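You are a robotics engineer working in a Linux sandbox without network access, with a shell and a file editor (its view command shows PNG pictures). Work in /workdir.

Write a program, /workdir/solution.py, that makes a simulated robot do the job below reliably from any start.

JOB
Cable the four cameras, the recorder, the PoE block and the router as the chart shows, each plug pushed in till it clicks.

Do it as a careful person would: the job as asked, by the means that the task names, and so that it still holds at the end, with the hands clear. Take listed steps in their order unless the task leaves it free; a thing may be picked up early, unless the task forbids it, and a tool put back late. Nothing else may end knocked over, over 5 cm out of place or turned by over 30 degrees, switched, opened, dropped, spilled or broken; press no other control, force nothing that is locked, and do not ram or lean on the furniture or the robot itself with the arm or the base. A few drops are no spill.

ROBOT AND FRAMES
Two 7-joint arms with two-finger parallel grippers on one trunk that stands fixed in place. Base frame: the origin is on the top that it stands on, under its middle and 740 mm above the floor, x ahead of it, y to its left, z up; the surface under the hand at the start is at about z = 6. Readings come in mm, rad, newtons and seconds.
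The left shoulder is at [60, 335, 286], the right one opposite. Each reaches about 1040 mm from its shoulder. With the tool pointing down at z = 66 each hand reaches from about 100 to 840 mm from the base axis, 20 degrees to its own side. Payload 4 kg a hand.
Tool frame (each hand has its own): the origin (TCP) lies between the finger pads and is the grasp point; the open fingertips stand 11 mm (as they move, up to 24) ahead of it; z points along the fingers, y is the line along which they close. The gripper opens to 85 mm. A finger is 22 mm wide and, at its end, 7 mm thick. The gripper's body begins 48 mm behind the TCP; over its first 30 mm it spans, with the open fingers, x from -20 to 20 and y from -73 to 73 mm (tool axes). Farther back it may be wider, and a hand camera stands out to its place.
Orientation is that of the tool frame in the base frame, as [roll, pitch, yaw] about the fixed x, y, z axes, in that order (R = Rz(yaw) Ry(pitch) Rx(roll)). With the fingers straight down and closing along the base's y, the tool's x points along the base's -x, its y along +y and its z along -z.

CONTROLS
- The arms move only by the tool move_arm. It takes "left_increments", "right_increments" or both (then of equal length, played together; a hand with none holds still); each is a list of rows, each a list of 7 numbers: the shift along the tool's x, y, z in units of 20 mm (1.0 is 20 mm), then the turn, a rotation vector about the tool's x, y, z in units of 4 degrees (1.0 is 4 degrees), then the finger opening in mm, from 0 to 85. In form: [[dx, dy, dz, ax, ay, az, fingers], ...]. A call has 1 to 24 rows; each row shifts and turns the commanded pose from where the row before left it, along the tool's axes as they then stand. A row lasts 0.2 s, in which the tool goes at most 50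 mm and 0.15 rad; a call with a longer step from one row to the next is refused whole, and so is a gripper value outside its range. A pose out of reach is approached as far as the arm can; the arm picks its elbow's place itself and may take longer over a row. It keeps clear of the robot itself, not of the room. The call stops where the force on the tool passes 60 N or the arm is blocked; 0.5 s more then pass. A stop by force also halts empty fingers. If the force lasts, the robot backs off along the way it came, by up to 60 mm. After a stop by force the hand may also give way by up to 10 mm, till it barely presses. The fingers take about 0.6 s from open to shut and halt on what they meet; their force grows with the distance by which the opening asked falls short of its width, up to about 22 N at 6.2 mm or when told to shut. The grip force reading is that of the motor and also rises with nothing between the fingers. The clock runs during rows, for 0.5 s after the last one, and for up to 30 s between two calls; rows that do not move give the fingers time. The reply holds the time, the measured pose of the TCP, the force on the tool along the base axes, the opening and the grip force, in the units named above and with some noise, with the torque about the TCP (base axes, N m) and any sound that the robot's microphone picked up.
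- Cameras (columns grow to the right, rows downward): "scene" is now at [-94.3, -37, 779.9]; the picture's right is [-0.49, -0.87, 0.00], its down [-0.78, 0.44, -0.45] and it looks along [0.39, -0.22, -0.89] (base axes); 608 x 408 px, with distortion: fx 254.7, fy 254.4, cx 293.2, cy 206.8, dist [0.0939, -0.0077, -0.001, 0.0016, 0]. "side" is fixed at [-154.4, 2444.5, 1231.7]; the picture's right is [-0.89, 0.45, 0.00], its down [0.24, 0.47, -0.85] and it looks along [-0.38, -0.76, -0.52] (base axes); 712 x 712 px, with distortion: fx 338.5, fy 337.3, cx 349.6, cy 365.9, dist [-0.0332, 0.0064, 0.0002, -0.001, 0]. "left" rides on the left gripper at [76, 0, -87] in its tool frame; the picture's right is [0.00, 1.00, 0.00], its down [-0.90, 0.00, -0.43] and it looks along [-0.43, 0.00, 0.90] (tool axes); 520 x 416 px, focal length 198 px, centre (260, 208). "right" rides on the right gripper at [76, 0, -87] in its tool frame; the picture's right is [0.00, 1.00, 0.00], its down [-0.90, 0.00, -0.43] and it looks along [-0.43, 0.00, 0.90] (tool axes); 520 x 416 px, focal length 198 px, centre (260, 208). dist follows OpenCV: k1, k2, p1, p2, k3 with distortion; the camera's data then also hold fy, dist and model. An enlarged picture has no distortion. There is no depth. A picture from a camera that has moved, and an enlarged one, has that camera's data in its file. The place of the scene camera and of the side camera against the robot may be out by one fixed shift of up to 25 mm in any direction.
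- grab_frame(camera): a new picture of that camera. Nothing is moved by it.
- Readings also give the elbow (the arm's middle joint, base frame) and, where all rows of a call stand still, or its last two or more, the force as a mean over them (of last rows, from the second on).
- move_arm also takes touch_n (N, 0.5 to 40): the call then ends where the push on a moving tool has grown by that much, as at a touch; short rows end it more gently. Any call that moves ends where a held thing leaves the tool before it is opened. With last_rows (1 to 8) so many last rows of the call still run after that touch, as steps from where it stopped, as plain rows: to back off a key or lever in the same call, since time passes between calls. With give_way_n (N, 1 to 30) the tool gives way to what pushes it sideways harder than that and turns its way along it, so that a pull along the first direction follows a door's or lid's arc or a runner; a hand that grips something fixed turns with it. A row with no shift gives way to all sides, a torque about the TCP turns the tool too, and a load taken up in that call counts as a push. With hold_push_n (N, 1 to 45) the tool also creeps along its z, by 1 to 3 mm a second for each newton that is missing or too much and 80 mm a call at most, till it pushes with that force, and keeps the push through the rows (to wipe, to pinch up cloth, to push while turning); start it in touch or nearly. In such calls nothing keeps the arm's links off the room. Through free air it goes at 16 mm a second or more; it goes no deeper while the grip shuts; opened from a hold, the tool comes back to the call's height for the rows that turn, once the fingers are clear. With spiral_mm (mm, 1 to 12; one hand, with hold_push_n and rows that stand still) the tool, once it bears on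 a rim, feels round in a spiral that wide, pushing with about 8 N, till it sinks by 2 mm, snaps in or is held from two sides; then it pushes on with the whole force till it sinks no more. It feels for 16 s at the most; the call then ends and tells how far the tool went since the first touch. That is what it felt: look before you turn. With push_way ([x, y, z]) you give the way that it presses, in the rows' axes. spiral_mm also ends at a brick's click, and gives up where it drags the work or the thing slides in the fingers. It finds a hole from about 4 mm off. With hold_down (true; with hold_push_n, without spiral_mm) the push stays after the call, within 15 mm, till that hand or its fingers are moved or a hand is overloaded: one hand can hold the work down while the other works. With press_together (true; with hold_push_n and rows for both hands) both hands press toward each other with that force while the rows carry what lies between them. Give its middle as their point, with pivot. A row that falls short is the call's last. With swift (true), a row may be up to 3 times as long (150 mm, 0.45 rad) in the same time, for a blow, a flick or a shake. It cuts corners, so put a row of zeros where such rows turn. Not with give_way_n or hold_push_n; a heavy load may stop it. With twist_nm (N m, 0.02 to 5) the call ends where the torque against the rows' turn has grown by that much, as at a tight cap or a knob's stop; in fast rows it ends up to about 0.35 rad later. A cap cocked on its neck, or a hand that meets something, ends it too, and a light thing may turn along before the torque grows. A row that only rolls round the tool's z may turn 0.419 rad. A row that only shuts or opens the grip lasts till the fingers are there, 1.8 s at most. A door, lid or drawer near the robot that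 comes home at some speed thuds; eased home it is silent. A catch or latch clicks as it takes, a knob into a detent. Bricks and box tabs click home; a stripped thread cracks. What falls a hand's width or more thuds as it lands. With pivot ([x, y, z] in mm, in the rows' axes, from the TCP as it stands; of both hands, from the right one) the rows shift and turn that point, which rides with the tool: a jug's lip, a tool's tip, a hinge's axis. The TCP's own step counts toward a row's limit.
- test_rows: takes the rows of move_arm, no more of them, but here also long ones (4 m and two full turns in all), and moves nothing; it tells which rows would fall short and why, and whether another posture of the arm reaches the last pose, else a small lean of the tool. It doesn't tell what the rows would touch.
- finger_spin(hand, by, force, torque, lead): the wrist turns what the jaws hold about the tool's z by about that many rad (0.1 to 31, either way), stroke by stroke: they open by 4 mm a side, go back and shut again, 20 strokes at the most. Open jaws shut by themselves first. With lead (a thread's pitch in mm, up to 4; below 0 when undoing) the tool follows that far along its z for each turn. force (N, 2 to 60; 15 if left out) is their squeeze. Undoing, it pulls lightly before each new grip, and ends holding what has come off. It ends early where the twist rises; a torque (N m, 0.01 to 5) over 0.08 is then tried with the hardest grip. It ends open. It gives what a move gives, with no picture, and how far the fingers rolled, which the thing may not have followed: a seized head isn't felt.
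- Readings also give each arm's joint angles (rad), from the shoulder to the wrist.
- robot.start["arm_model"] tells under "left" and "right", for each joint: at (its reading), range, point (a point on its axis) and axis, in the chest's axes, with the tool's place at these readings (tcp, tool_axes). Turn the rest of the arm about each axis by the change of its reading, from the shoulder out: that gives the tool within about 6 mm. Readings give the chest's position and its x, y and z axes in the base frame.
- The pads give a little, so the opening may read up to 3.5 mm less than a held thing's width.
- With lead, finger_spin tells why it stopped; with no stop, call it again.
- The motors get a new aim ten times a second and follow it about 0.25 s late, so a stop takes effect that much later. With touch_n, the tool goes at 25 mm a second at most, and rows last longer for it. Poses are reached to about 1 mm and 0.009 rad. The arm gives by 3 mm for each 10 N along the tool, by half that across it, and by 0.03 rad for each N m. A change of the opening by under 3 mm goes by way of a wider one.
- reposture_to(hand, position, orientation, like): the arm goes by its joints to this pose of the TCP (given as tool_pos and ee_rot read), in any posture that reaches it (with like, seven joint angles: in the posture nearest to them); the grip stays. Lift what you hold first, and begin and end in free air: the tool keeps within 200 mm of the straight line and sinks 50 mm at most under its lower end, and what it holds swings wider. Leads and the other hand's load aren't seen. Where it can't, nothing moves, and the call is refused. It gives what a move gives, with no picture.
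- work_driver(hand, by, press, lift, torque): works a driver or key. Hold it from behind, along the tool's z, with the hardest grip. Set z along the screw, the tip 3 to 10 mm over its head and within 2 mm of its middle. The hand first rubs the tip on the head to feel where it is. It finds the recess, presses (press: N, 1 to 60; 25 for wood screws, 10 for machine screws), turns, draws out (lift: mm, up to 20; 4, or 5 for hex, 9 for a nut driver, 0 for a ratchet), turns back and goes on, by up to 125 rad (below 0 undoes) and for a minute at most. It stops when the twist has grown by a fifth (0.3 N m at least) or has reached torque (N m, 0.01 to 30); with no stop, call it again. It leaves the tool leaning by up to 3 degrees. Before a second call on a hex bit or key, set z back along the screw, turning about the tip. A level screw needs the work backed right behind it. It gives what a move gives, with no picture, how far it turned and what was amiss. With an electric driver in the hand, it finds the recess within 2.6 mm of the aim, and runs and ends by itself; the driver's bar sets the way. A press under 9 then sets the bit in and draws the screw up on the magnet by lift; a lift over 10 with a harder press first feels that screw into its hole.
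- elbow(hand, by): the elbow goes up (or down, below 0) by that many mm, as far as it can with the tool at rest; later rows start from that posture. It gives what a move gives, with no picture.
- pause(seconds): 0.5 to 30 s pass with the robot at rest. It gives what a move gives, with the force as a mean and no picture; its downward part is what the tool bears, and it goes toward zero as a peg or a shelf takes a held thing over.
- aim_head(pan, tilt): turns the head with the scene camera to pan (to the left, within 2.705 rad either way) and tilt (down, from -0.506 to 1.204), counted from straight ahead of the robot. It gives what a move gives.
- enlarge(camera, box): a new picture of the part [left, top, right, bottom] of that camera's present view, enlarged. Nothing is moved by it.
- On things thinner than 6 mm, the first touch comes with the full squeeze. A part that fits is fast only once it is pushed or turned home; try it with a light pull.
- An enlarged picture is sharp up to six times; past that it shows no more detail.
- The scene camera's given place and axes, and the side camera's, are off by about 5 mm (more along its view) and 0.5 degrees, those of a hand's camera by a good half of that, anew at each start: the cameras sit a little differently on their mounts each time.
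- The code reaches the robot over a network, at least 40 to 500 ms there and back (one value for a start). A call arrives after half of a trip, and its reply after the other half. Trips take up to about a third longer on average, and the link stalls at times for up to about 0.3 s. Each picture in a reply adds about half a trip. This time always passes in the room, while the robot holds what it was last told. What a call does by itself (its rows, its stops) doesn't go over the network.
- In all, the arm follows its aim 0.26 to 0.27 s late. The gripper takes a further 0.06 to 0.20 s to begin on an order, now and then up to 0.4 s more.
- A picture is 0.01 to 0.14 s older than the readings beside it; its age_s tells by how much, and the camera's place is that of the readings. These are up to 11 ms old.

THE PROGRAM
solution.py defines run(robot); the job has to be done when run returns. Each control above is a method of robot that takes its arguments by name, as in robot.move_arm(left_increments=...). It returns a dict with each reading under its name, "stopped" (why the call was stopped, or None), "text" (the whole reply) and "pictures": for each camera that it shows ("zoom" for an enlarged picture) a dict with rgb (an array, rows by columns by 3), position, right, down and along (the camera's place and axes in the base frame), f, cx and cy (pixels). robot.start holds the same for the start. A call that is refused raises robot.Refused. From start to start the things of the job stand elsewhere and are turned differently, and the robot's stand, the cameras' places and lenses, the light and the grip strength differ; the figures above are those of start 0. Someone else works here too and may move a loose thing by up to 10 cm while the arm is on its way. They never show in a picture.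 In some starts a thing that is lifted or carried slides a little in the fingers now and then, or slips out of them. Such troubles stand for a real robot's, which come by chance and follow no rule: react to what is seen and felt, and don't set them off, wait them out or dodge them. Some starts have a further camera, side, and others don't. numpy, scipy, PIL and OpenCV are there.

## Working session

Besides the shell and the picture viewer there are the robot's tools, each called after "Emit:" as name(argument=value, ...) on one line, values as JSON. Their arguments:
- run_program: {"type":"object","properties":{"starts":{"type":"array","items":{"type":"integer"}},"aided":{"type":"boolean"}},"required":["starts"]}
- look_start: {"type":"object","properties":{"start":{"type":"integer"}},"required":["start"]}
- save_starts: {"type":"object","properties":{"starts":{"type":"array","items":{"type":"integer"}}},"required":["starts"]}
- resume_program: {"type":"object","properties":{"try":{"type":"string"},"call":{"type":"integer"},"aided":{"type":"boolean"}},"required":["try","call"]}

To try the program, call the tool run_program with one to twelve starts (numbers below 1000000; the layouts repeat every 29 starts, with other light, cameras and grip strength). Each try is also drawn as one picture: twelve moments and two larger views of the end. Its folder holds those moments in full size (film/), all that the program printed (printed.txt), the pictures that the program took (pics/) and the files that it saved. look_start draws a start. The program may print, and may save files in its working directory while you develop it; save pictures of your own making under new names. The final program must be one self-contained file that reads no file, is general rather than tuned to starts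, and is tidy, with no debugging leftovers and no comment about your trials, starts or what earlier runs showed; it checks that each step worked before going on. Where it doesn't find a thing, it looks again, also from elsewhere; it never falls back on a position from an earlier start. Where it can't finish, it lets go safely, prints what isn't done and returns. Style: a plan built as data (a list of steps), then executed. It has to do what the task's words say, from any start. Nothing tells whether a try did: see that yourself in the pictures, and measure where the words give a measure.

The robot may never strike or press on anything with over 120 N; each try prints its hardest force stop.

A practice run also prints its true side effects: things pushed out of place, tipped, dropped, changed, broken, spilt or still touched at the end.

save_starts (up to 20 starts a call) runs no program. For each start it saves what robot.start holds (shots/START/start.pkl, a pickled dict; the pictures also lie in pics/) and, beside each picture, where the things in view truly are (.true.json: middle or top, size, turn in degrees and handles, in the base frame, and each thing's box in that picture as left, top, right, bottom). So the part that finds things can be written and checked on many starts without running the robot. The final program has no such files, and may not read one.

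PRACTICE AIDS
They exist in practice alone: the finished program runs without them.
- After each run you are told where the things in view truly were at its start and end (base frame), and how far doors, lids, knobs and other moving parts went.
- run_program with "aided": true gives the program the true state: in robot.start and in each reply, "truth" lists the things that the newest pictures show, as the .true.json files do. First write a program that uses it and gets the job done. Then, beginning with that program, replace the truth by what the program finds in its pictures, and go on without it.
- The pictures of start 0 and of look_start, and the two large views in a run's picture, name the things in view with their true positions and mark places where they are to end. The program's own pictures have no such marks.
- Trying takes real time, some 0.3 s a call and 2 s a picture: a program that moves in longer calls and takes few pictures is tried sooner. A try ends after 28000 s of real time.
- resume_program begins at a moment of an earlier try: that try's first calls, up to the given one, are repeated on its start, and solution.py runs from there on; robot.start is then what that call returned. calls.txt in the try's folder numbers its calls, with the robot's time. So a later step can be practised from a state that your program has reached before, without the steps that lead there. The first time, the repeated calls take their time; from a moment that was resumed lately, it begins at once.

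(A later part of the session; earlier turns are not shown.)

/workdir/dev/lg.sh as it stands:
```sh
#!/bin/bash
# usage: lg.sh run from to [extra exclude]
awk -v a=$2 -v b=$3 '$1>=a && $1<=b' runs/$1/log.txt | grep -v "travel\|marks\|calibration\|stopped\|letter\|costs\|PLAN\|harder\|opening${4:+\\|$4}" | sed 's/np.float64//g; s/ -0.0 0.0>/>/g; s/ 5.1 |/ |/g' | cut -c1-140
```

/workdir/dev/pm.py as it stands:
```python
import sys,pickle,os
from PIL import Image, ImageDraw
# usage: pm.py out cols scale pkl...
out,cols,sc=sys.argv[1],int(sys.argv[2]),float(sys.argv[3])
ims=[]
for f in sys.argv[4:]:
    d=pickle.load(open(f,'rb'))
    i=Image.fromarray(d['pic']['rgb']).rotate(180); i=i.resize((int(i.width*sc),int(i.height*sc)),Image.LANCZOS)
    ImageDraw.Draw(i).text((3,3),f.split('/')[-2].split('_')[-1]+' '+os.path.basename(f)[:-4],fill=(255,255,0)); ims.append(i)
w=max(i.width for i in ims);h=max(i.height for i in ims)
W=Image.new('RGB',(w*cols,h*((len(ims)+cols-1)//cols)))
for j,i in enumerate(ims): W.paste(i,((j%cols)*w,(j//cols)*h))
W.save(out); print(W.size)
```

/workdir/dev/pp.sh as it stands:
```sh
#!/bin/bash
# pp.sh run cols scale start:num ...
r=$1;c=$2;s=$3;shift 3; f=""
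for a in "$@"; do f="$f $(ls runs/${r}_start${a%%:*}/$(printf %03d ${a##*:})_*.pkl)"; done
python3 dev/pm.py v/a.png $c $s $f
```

View /workdir/v/a.png

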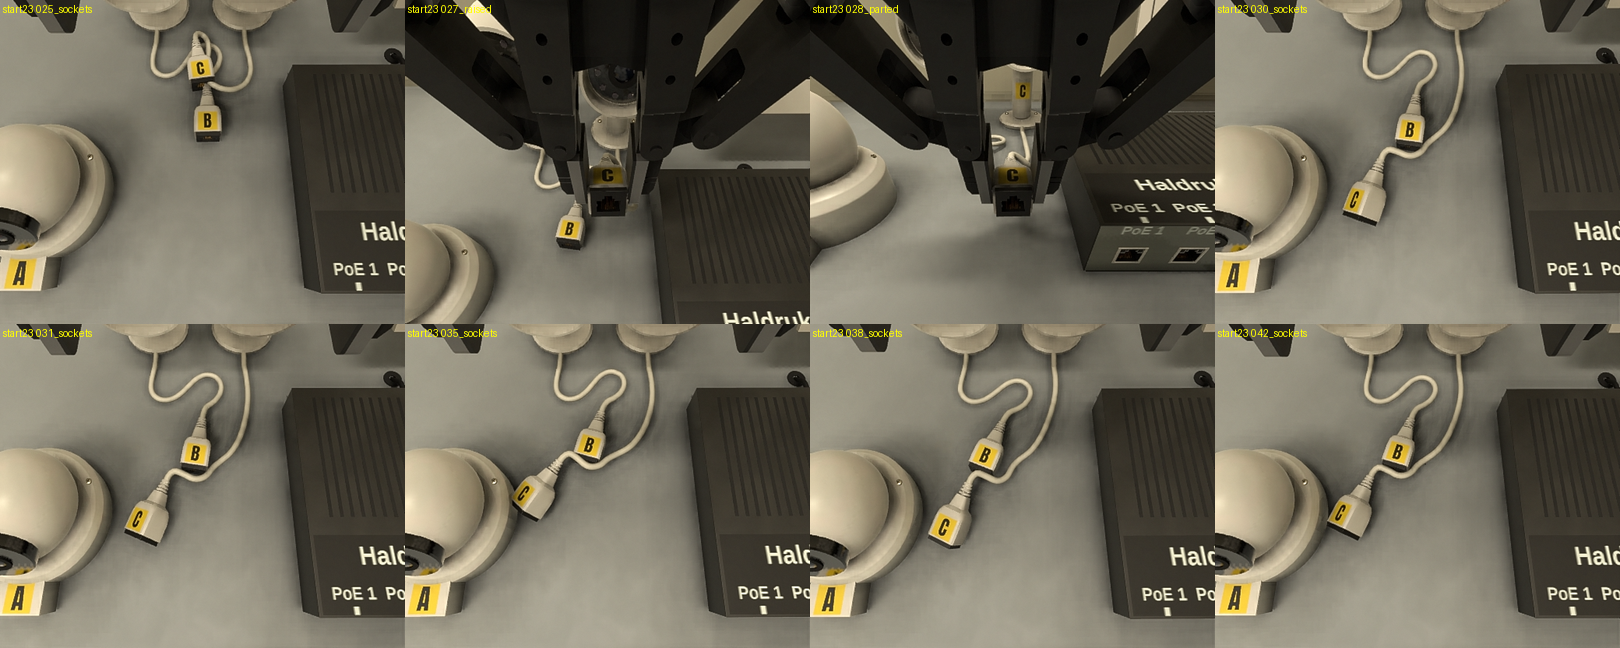

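```bash
cd /workdir; grep -c SLIDE runs/030_*/log.txt | tr '\n' ' '; for s in 4 13 14 17 19 23; do echo "== $s"; grep -E "socket near|gripped|take left|PULLED|landed|pressed|socket held|HEARD|label|ROLL|fallen|SEATED.*camera [BC]|TROUBLE.*socket" runs/030_start$s/log.txt | grep -v "take left 1[0-4]" | cut -c1-120 | head -${N:-24}; done | head -120
```

```text
runs/030_start13/log.txt:0 runs/030_start14/log.txt:0 runs/030_start17/log.txt:0 runs/030_start19/log.txt:0 runs/030_start2/log.txt:0 runs/030_start21/log.txt:0 runs/030_start23/log.txt:36 runs/030_start27/log.txt:0 runs/030_start4/log.txt:0 runs/030_start5/log.txt:1 runs/030_start7/log.txt:0 runs/030_start9/log.txt:0 == 4
 240.1 socket near <148.1 89.7 9.5 | 5.5 2.0 -2.7> 0.79 lean 20
 240.1 gripped as -2.75 <148.2 89.8 7.6 | 5.5 -0.0 0.0>
 247.3 take left 21.0 [-0.13, 0.18, 0.16] [0.4, 0.7, -0.3] 2.0
 260.5 PULLED True True
 266.0 landed <12.0 91.2 8.3 | 0.0 -0.1 -0.1> [1.5, -1.4, -0.5]
 285.0 pressed <-0.8 -0.5 -4.8 | -0.4 0.4 -0.2> [1.2, 0.2, 7.4]
 286.6 socket held <-3.3 -0.5 -0.0 | -0.2 -0.0 -0.0> 0.8 1.0 front 3.8
 296.5 socket held <0.0 0.1 0.0 | -0.1 -0.0 0.0> 0.8 1.0 front 3.76
 329.7 SEATED orange camera C
 576.8 socket near <101.5 116.3 9.1 | -22.2 0.6 -1.7> 0.8 lean 10
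 576.8 gripped as -1.75 <101.5 116.3 7.6 | -22.2 -0.0 0.0>
 583.6 take left 21.3 [0.41, 0.3, -0.22] [0.4, -0.5, -0.4] 1.8
 593.5 landed <11.4 104.9 7.3 | -0.1 -0.2 0.0> [0.8, 0.0, 0.4]
 610.4 pressed <0.2 -0.8 -4.1 | 0.0 0.2 -0.0> [-1.6, -0.7, 6.8]
 611.9 socket held <-1.2 -0.7 -0.0 | 0.6 -0.0 0.0> 0.8 1.0 front 2.7
 622.0 socket held <-0.1 -0.2 -0.0 | -0.1 -0.0 0.0> 0.8 1.0 front 2.77
 645.3 SEATED red camera B
== 13
 255.1 socket near <148.4 88.7 6.6 | -0.8 -0.3 -1.2> 0.81 lean 10
 255.1 gripped as -1.2 <148.4 88.7 8.3 | -0.8 -0.0 0.0>
 263.1 take left 21.0 [0.62, -0.11, 0.28] [-0.6, -0.4, -0.3] 2.2
 268.9    HEARD thud
 273.9 PULLED True True
 279.6 landed <13.0 86.8 11.0 | -0.1 0.0 -0.1> [2.5, -0.1, 0.1]
 306.5 pressed <0.3 0.5 -8.2 | 0.1 -0.1 0.2> [-0.7, 1.8, 8.1]
 308.2 socket held <-6.3 0.1 0.0 | 2.3 0.0 0.0> 0.27 0.2 front 7.8
 308.2 TROUBLE the socket of camera C does not sit well in the fingers
 328.9 socket near <14.2 84.9 6.9 | 5.5 -14.0 -1.2> 0.82 lean 10
 328.9 gripped as -1.19 <13.5 84.9 8.3 | 5.5 -0.0 0.0>
 336.6 take left 21.5 [-0.31, -0.13, 0.18] [-1.0, 0.1, -0.5] 2.0
 343.8 landed <11.6 87.0 8.0 | 0.2 0.1 0.2> [0.0, -1.1, -0.1]
 362.6 pressed <-0.1 -0.3 -4.9 | -0.1 0.1 -0.1> [-0.5, 1.1, 5.7]
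 364.3 socket held <-2.6 -0.3 0.0 | 0.0 -0.0 0.0> 0.81 1.0 front 3.8
 374.6 socket held <-0.1 0.1 0.0 | -0.2 -0.0 0.0> 0.8 1.0 front 3.89
 408.6 SEATED orange camera C
 728.6 socket near <50.7 126.4 10.2 | -23.4 -3.4 12.6> 0.82 lean 10
 728.6 gripped as 12.61 <50.6 126.3 10.2 | -23.4 0.0 6.6>
 736.4 take left 21.5 [-0.18, -0.29, -0.4] [0.6, 0.7, 0.3] 2.2
 738.4 label 0.7 21.0
 744.8 landed <10.8 111.2 9.1 | -0.2 -0.3 0.1> [0.5, 0.0, 1.0]
 768.4 pressed <-0.2 -0.2 -5.0 | -0.3 0.3 -0.1> [-0.6, 1.0, 7.8]
 770.1 socket held <-1.8 -0.2 0.0 | 0.1 -0.0 0.0> 0.8 1.0 front 2.91
== 14
 308.1 socket near <139.3 88.0 12.6 | 11.8 2.6 -0.1> 0.79 lean 20
 308.1 gripped as -0.05 <139.3 88.0 12.1 | 11.8 -0.0 0.0>
 316.8 take left 20.6 [-0.22, -0.12, 0.78] [-0.1, 0.3, 0.8] 2.4
 327.9 PULLED True True
 334.2 landed <13.7 87.5 12.1 | 0.3 -0.1 0.2> [0.4, 0.3, -0.3]
 363.2 pressed <1.4 0.1 -7.5 | -0.1 0.2 -0.3> [-0.2, -0.8, 7.0]
 365.1 socket held <-0.1 -0.0 -0.0 | 0.8 -0.0 0.0> 0.79 1.0 front 2.75
 376.0 socket held <0.1 0.1 -0.0 | -0.1 -0.0 -0.0> 0.79 1.0 front 2.67
 419.2 SEATED orange camera C
 734.5 socket near <97.1 93.2 11.6 | -8.2 2.1 1.1> 0.8 lean 10
 734.5 gripped as 1.07 <97.2 93.2 9.5 | -8.2 -0.0 0.0>
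 742.8 take left 20.9 [0.17, 0.0, 1.38] [0.7, 0.7, 0.7] 2.2
 753.5 landed <10.4 111.0 9.6 | 0.0 -0.0 -0.1> [0.9, 0.2, 0.9]
 778.0 pressed <0.5 -0.3 -5.4 | 0.1 0.3 -0.0> [0.8, 0.8, 8.3]
 780.0 socket held <-0.5 -0.3 -0.0 | 0.5 -0.0 0.0> 0.8 1.0 front 2.36
 791.3 socket held <-0.0 0.0 -0.0 | 0.0 -0.0 -0.0> 0.8 1.0 front 2.37
 828.5 socket held <-0.8 -0.2 0.0 | 0.0 -0.0 -0.0> 0.8 1.0 front 2.95
 854.6 SEATED red camera B
== 17
 322.3 socket near <145.3 87.6 9.4 | 10.4 0.8 0.4> 0.8 lean 20
 322.3 gripped as 0.36 <145.3 87.6 8.6 | 10.4 -0.0 0.0>
 329.4 take left 21.3 [0.32, 0.51, 0.26] [0.1, 0.2, 0.3] 1.8
 331.5    HEARD thud
 343.2 PULLED True True
 347.5 landed <9.8 69.7 8.0 | 0.2 -0.1 -0.0> [0.1, -0.4, -0.3]
 369.6 pressed <-0.2 -0.8 -4.7 | -0.1 -0.1 -0.0> [-2.2, 0.2, 7.7]
 376.0 socket held <-7.3 2.0 0.0 | -1.8 -0.0 0.0> 0.01 0.0 front 8.38
 376.0 TROUBLE the socket of camera C does not sit well in the fingers
 396.6 socket near <65.4 60.6 14.8 | 11.1 -14.8 -13.6> 0.72 lean 10
 396.6 gripped as -13.55 <64.6 60.6 17.7 | 11.1 -0.0 -7.6>
 408.0 take left 21.0 [0.72, 0.06, -0.02] [0.2, -0.2, 0.6] 2.1
 409.9 label 0.76 21.0
 414.7 landed <11.2 68.5 26.6 | 0.0 0.1 -0.1> [1.4, -0.1, 0.7]
 420.6 landed <12.8 87.8 17.1 | -0.1 0.1 -0.0> [1.4, -0.2, -0.8]
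 427.0 landed <15.6 104.8 8.9 | -0.1 0.1 -0.0> [0.4, -0.4, -0.5]
 448.6 pressed <-0.6 -0.2 -5.8 | -0.1 0.1 0.1> [-0.9, 0.4, 5.8]
 450.3 socket held <-3.4 0.2 -0.0 | 0.1 -0.0 0.0> 0.8 1.0 front 4.05
 460.8 socket held <0.0 0.0 -0.0 | -0.0 -0.0 -0.0> 0.8 1.0 front 4.04
 486.2 fallen <41.7 58.3 15.0 | 17.0 -0.0 0.0> 10.31 24 0
 503.9 SEATED orange camera C
 768.9 fallen <41.8 58.3 15.0 | 14.0 -0.0 0.0> 10.3 25 9
 780.0 gripped as 90.0 <30.9 54.2 8.6 | 14.0 -0.0 0.0>
 790.3 take left 20.4 [0.74, -0.74, -0.22] [3.0, 0.0, 1.1] 2.1
== 19
 620.4 socket near <102.5 83.8 8.9 | -8.1 1.8 -1.1> 0.79 lean 10
 620.4 gripped as -1.08 <102.6 83.8 6.9 | -8.1 -0.0 0.0>
 627.5 take left 21.1 [0.23, -0.72, -0.42] [0.0, 1.0, -1.1] 1.9
 637.5 landed <11.9 104.0 6.8 | 0.1 -0.4 -0.3> [2.1, -0.1, 0.1]
 653.3 pressed <-0.6 0.1 -3.5 | 0.1 0.4 0.0> [-0.1, 0.1, 7.4]
 655.0 socket held <-1.8 -0.1 0.0 | 0.3 -0.0 0.0> 0.8 1.0 front 2.44
 665.4 socket held <0.1 0.1 0.0 | -0.2 -0.0 0.0> 0.8 1.0 front 2.38
 697.0 SEATED red camera B
== 23
 294.2 socket near <146.3 90.5 8.6 | 9.0 0.5 0.6> 0.79 lean 20
 294.2 gripped as 0.6 <146.3 90.5 7.7 | 9.0 -0.0 0.0>
 301.8 take left 21.5 [0.75, 1.1, -0.14] [-0.6, 0.6, -0.1] 1.9
 312.5 PULLED True True
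 318.0 landed <11.4 93.1 5.8 | -0.2 0.3 0.2> [0.9, 0.0, 0.2]
 323.6 TROUBLE the hand could not lean over the socket of camera C
 396.5 TROUBLE the hand has no room at the socket of camera C
 462.9 TROUBLE the hand has no room at the socket of camera C
 530.8 TROUBLE the hand has no room at the socket of camera C
 598.4 TROUBLE the hand has no room at the socket of camera C
 598.4 TROUBLE the hand has no room at the socket of camera C
 737.0 TROUBLE the hand has no room at the socket of camera C
 802.0 TROUBLE the hand has no room at the socket of camera C
 866.9 TROUBLE the hand has no room at the socket of camera C
 931.3 TROUBLE the hand has no room at the socket of camera C
 997.1 TROUBLE the hand has no room at the socket of camera C
 997.1 TROUBLE the hand has no room at the socket of camera C
1182.1 socket near <100.6 107.3 7.7 | -17.1 -0.1 -3.4> 0.81 lean 10
1182.1 gripped as -3.45 <100.7 107.4 7.7 | -17.1 -0.0 0.0>
1189.5 take left 21.2 [0.77, 0.55, -0.12] [-0.7, 1.2, 0.1] 1.9
1199.1 landed <11.1 105.4 8.1 | -0.1 -0.2 0.2> [1.4, 0.7, 0.3]
1217.2 pressed <-0.2 0.2 -4.4 | 0.3 0.3 -0.1> [0.4, 0.5, 8.3]
1218.9 socket held <-2.4 -0.2 -0.0 | 0.6 -0.0 0.0> 0.8 1.0 front 3.44
```

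```bash
cd /workdir; dev/lg.sh 030_start19 229 345 | grep -v -E "steered|travel" | cut -c1-170 | head -50; dev/lg.sh 030_start19 1230 1262 | grep -v -E "steered|travel" | cut -c1-170
```

```text
 229.8 SEATED orange recorder PoE 3
 229.8 ADVANCE orange ['camera C'] call 93
 232.1 #21 survey
 232.1 plugs orange [(0.63, <-58.7 68.2 3.3 | 23.9>)]
 232.1 pick 0.0 camera C <-58.7 68.2 3.3 | 23.9> boot ('right', 27)
 251.6 #22 above_orange
 254.6 #23 behind_orange
 254.6 inspect orange <-58.0 68.5 2.9 | 23.8 4.4 -0.9> 0.69 0.55 0.56
 254.6 entry 0.0 28 0
 261.6 take right 13.2 [-0.02, -0.18, 0.96] [0.3, 0.3, -0.4] 2.1
 263.4 #24 held_orange
 263.4 held orange <-0.8 -0.3 1.0 | -0.5 18.8 0.3> 0.38 0.2 front 2.1
 263.4 TROUBLE the orange plug does not sit well in the fingers
 275.2 ADVANCE orange ['camera C'] call 115
 289.1 #25 survey
 289.1 plugs orange [(0.64, <-60.8 69.5 3.3 | 25.0>)]
 289.1 pick 4.0 camera C <-60.8 69.5 3.3 | 25.0> boot ('right', 27)
 303.6 #26 above_orange
 306.6 #27 behind_orange
 306.6 inspect orange <-60.2 69.4 3.4 | 25.2 4.5 0.1> 0.69 0.5 0.56
 306.6 entry 0.0 28 0
 313.4 take right 13.0 [-1.46, 0.15, -0.14] [-0.8, 0.3, -0.5] 2.1
 315.3 #28 held_orange
 315.3 held orange <-0.6 -0.0 1.3 | -0.7 11.7 -0.5> 0.36 0.21 front 1.91
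 315.3 TROUBLE the orange plug does not sit well in the fingers
 326.5 ADVANCE white ['camera A', 'recorder PoE 1'] call 142
1230.2 SEATED pink camera D
1230.2 ADVANCE orange ['camera C'] call 514
1247.1 #94 survey
1247.1 plugs orange [(0.61, <19.1 29.5 3.3 | -3.2>)]
1247.1 pick 6.11 camera C <19.1 29.5 3.3 | -3.2> boot None
1247.1 TROUBLE no hand reaches the orange plug
1247.1 ADVANCE orange ['camera C'] call 526
1251.3 #95 survey
1251.3 plugs orange [(0.61, <19.3 29.4 3.3 | -3.1>)]
1251.3 pick 10.07 camera C <19.3 29.4 3.3 | -3.1> boot None
1251.3 TROUBLE no hand reaches the orange plug
1251.3 ADVANCE orange ['camera C'] call 528
1255.4 #96 survey
1255.4 plugs orange [(0.61, <19.1 29.9 3.3 | -3.6>)]
1255.4 pick 11 camera C <19.1 29.9 3.3 | -3.6> cable None
1255.4 TROUBLE no hand reaches the orange plug
1255.4 ADVANCE orange ['camera C'] call 530
1259.6 #97 survey
1259.6 plugs orange [(0.62, <18.9 29.3 3.3 | -3.5>)]
1259.6 pick 14.21 camera C <18.9 29.3 3.3 | -3.5> boot None
1259.6 TROUBLE no hand reaches the orange plug
```

```bash
cd /workdir; dev/pp.sh 030 4 0.78 19:23 19:24 19:28 19:94 9:$(grep -B2 "sit well" runs/030_start9/log.txt | grep -o "#[0-9]*" | tr -d '#' | head -1) 21:$(grep -B2 "sit well" runs/030_start21/log.txt | grep -o "#[0-9]*" | tr -d '#'| head -1) 17:$(grep -B3 "no hand reaches" runs/030_start17/log.txt | grep -o "#[0-9]*" | tr -d '#'| head -1) 2:$(grep -B12 "caught on" runs/030_start2/log.txt | grep -o "#[0-9]*" | tr -d '#'| tail -1); grep -B1 "sit well" runs/030_start9/log.txt runs/030_start21/log.txt | cut -c1-150; grep -h " held " runs/030*/log.txt | grep -v socket | awk '{c=$3; s=$(NF-2); k=c; n[k]++; if(s<0.45) lo[k]=lo[k]" "$(NF-3)"/"s} END{for(k in n) print k,n[k],lo[k]}'; dev/lg.sh 030_start17 1293 1330 | cut -c1-200
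```

```text
(1620, 648)
runs/030_start9/log.txt- 664.2 held red <-0.0 -0.6 0.1 | 1.1 0.7 -0.0> 0.1 0.01 front 2.77
runs/030_start9/log.txt: 664.2 TROUBLE the red plug does not sit well in the fingers
--
runs/030_start21/log.txt-1129.2 held black <1.6 0.4 -1.2 | -0.0 -13.2 0.3> 0.73 0.86 front 10.35
runs/030_start21/log.txt:1129.2 TROUBLE the black plug does not sit well in the fingers
orange 61  0.39/0.39 0.38/0.2 0.36/0.21 0.42/0.42 0.41/0.41
left 1 
purple 52 
red 52  0.1/0.01
right 1 
white 52 
pink 50 
black 52 
1293.5 SEATED black recorder LAN
1293.5 ADVANCE pink ['PoE block 1', 'camera D'] call 578
1294.7    reposture right [1.34, 0.26, 2.21, 2.03, -0.22, 1.28, -2.19] None 9.53
1308.5 #102 survey
1308.5 plugs pink [(0.58, <-214.6 -284.6 5.0 | 114.6>)]
1312.7    steered right [1.77, 0.47, 2.57, 2.17, -0.25, 1.38, -2.24] [-0.12, 0.05, -0.03, 0.0, -0.04, 0.04, 0.1]
1314.4    steered right [2.16, 0.36, 2.76, 2.16, -0.14, 1.32, -2.49] [-0.17, 0.05, -0.08, 0.01, -0.05, 0.03, 0.1]
1316.8    steered right [2.32, 0.5, 2.75, 2.21, -0.19, 1.4, -2.64] [-0.16, 0.05, -0.05, 0.0, -0.04, 0.04, 0.12]
1318.8    steered right [2.34, 0.58, 2.71, 2.22, -0.23, 1.46, -2.68] [-0.15, 0.06, -0.02, 0.01, -0.04, 0.04, 0.14]
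1318.8 #103 survey
1318.8 plugs pink [(0.6, <-214.8 -284.4 5.0 | 114.3>)]
1318.8 pick 7.02 camera D <-214.6 -284.6 5.0 | 114.6> boot None
1318.8 TROUBLE no hand reaches the pink plug
1318.8 ADVANCE pink ['PoE block 1', 'camera D'] call 590
1325.8    steered right [1.85, 0.55, 2.62, 2.2, -0.27, 1.44, -2.27] [-0.09, 0.04, -0.01, 0.0, -0.02, 0.03, 0.07]
1327.0    steered right [1.6, 0.66, 2.57, 2.2, -0.34, 1.53, -2.05] [0.06, -0.03, 0.01, 0.0, 0.02, -0.02, -0.06]
1328.6 #104 survey
1328.6 plugs pink [(0.57, <-214.9 -284.2 5.0 | 114.4>)]
```

View /workdir/v/a.png

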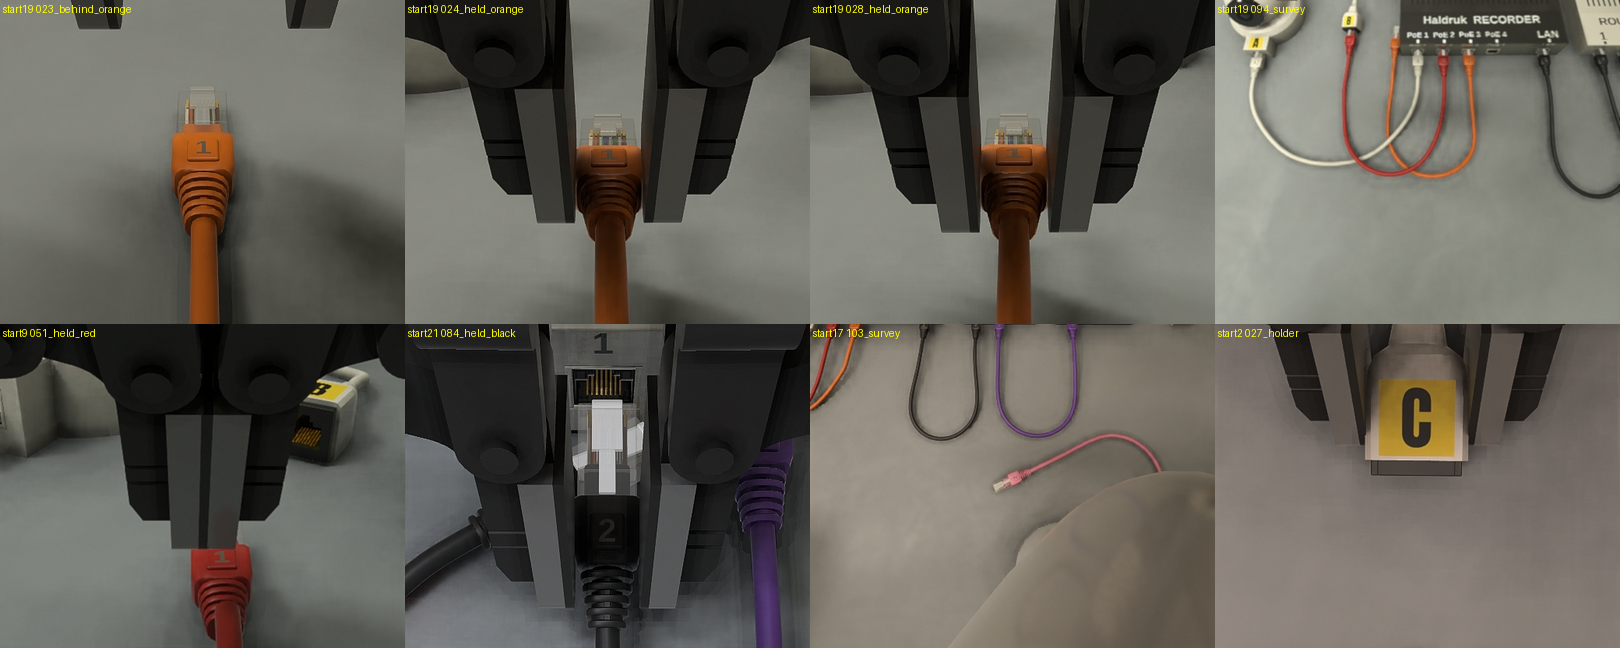

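```bash
cd /workdir; dev/lg.sh 030_start2 312 326 | cut -c1-220; dev/lg.sh 030_start17 246 268 | cut -c1-200; dev/lg.sh 030_start14 1203 1275 | grep -v steered| cut -c1-200; grep -B3 -A1 SLIDE runs/030_start5/log.txt | cut -c1-150; cat runs/030*/log.txt | grep -E "DRIFT|LEEWAY|SHORT|refused|NO WAY" | cut -c8-110 | sort | uniq -c | sort -rn | head -30
```

```text
 312.4    press 27.3 [-2.9, 0.5, 11.5]
 314.3 pressed <0.5 -0.2 -4.6 | -0.1 0.1 0.1> [-1.3, 0.2, 6.5]
 316.0 #27 holder
 316.0 socket held <-2.7 0.0 -0.0 | -0.7> 0.81 1.0 front 4.39
 325.3 TROUBLE a cable was caught on its way
 246.7 SEATED orange recorder PoE 3
 246.7 ADVANCE orange ['camera C'] call 120
 249.0 #21 survey
 249.0 plugs orange [(0.68, <-58.1 67.5 5.0 | 22.9>)]
 249.0 pick 0.0 camera C <-58.1 67.5 5.0 | 22.9> boot ('right', 27)
 253.8 #22 above_orange
 256.8 #23 behind_orange
 256.8 inspect orange <-57.5 67.9 4.4 | 22.7 4.2 -1.0> 0.7 0.57 0.59
 256.8 entry 0.0 28 0
 263.4 take right 13.5 [-0.66, 0.2, -0.14] [-0.2, 0.3, 0.1] 1.8
 265.2 #24 held_orange
 265.2 held orange <-1.0 -0.3 -0.2 | 0.1 8.1 -0.2> 0.46 0.54 front 3.1
 265.2    NO WAY BEYOND right
 265.2    DRIFT right [152.8, 360.04, -26.02, 211.71]
 265.2 TROUBLE the right arm has no room for its way
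1203.8 SEATED black router 1
1203.8 ADVANCE pink ['PoE block 1', 'camera D'] call 460
1214.7 #83 survey
1214.7 plugs pink [(0.56, <-133.3 -317.0 5.9 | -52.9>)]
1226.0 #84 survey
1226.0 plugs pink [(0.63, <-133.8 -315.9 5.9 | -52.8>), (0.56, <-46.9 -238.4 5.9 | -41.4>)]
1226.0 pick 10.0 PoE block 1 <-46.9 -238.4 5.9 | -41.4> boot ('right', 0)
1236.8 #85 above_pink
1236.8 TROUBLE the pink plug is no longer where it was seen
1240.4 ADVANCE pink ['PoE block 1', 'camera D'] call 479
1248.8 #86 survey
1248.8 plugs pink [(0.55, <-133.0 -317.5 5.9 | -53.0>)]
1259.9 #87 survey
1259.9 plugs pink [(0.62, <-133.8 -315.7 5.9 | -53.0>)]
1259.9 pick 8.99 camera D <-133.8 -315.7 5.9 | -53.0> boot None
1270.1 #88 above_pink
1273.2 #89 behind_pink
1273.2 inspect pink <-133.7 -315.0 4.6 | -52.6 0.7 0.5> 0.65 0.55 0.64
1273.2 RELAY right 13 -25.0 to <-61.0 -447.4 5.9 | -15.8> camera D
 555.2 letter 5.190000057220459 3.809999942779541 5.210000038146973
 555.2    travel left <464.3 53.4 84.3 | 180.0 -0.0 180.0> cost 0.5
 561.5    stopped left force on changed by as much as was asked; commanded pose now lies on row's line, as far along as got <462.6 55.5 43.7 | 180.0 0
 561.5 SLIDE 35.88 50.81 [-14.95, 45.02, 0.0] [-1.72, 2.1, -0.59]
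 565.3 slid [-16.82, 46.7, -7.39] [-0.8, -0.1, 0.5]
     70    NO WAY BEYOND left
      2    NO WAY BEYOND right
      1    SHORT right <480.0 -330.0 560.0 | -135.0 0.0 -180.0> <476.8 -292.9 519.6 | -134.8 0.4 -179.9> [0.14,
      1    SHORT right <479.9 -330.0 560.0 | -135.0 0.0 -180.0> <476.8 -292.1 519.8 | -134.9 0.3 180.0> [0.17, 
      1    SHORT right <479.9 -329.9 560.0 | -135.0 -0.0 -180.0> <477.2 -293.7 519.9 | -134.8 -0.0 -179.9> [0.1
      1    SHORT left <474.7 255.3 51.5 | 180.0 0.1 179.9> <475.2 254.5 35.2 | 180.0 0.2 -180.0> [-0.25, 0.79, 
      1    SHORT left <474.1 256.5 52.1 | 179.9 0.0 180.0> <474.0 257.2 38.8 | 179.8 -0.1 179.9> [-0.18, 0.74, 
      1    SHORT left <473.6 255.5 52.1 | 180.0 -0.0 -180.0> <474.6 253.7 34.8 | 180.0 -0.0 179.9> [-0.17, 0.75
      1    SHORT left <472.4 256.3 52.0 | 180.0 0.0 180.0> <473.3 257.0 37.8 | 179.8 -0.0 179.8> [-0.18, 0.74, 
      1    SHORT left <472.3 256.9 53.1 | -180.0 0.1 -179.9> <472.2 257.1 41.1 | -179.9 0.2 -179.9> [-0.18, 0.7
      1    SHORT left <472.0 256.7 52.4 | -180.0 0.1 180.0> <471.7 256.6 40.2 | 180.0 0.2 179.9> [-0.18, 0.73, 
      1    SHORT left <471.4 253.9 52.4 | 179.9 -0.0 -179.8> <471.2 254.3 35.3 | 179.9 -0.0 -179.8> [-0.21, 0.7
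      1    SHORT left <449.2 158.1 26.5 | -179.9 -32.2 -179.9> <475.5 164.6 28.8 | -179.3 -28.7 -179.9> [0.04, 
      1    SHORT left <449.1 158.2 71.4 | -179.9 -32.2 -179.9> <472.3 164.8 74.1 | -179.3 -28.6 -179.9> [0.03, 
      1    LEEWAY 9.7 [0.01, 0.56, 0.75, 1.9, -0.49, 0.87, -2.59]
      1    LEEWAY 9.16 [-1.7, 0.56, -2.23, 2.11, -2.7, -1.41, -0.68]
      1    LEEWAY 7.86 [-1.67, 0.4, -1.78, 1.92, -2.73, -1.33, -0.23]
      1    LEEWAY 13.94 [-2.77, -0.79, -1.83, 1.97, 2.42, -1.22, 0.86]
      1    LEEWAY 13.45 [1.09, -0.34, 0.78, 2.1, 0.24, 1.3, 2.73]
      1    LEEWAY 12.25 [0.39, 0.6, 1.23, 2.16, -0.61, 1.05, -2.49]
      1    LEEWAY 11.97 [-1.46, 0.57, -1.75, 2.06, 0.39, 1.65, 2.69]
      1    DRIFT right [88.23, 818.86, 240.63, 345.7]
      1    DRIFT right [87.63, 822.43, 241.74, 345.73]
      1    DRIFT right [26.46, 202.58, 242.52, 166.98]
      1    DRIFT right [152.8, 360.04, -26.02, 211.71]
      1    DRIFT right [139.0, 894.22, 240.96, 345.51]
```

```bash
cd /workdir; wc src/*; cat dev/b.sh
```

```text
   260   1427  11732 src/a_base.py
   124    815   6831 src/b_pattern.py
    98    723   5513 src/c_plugs.py
    79    560   4371 src/c_sockets.py
   102    704   5086 src/c_things.py
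   342   2112  19151 src/d_arm.py
   101    689   5931 src/e_scene.py
   232   1598  11899 src/f_holds.py
   847   5215  45187 src/g_job.py
    11     38    423 src/y_dev.py
   113    525   4803 src/z_exp.py
    23     49   1208 src/z_survey.py
  2332  14455 122135 total
#!/bin/bash
cd /workdir; dev/build.sh src/e_scene.py src/f_holds.py src/g_job.py "$@" && python3 dev/lint.py
```

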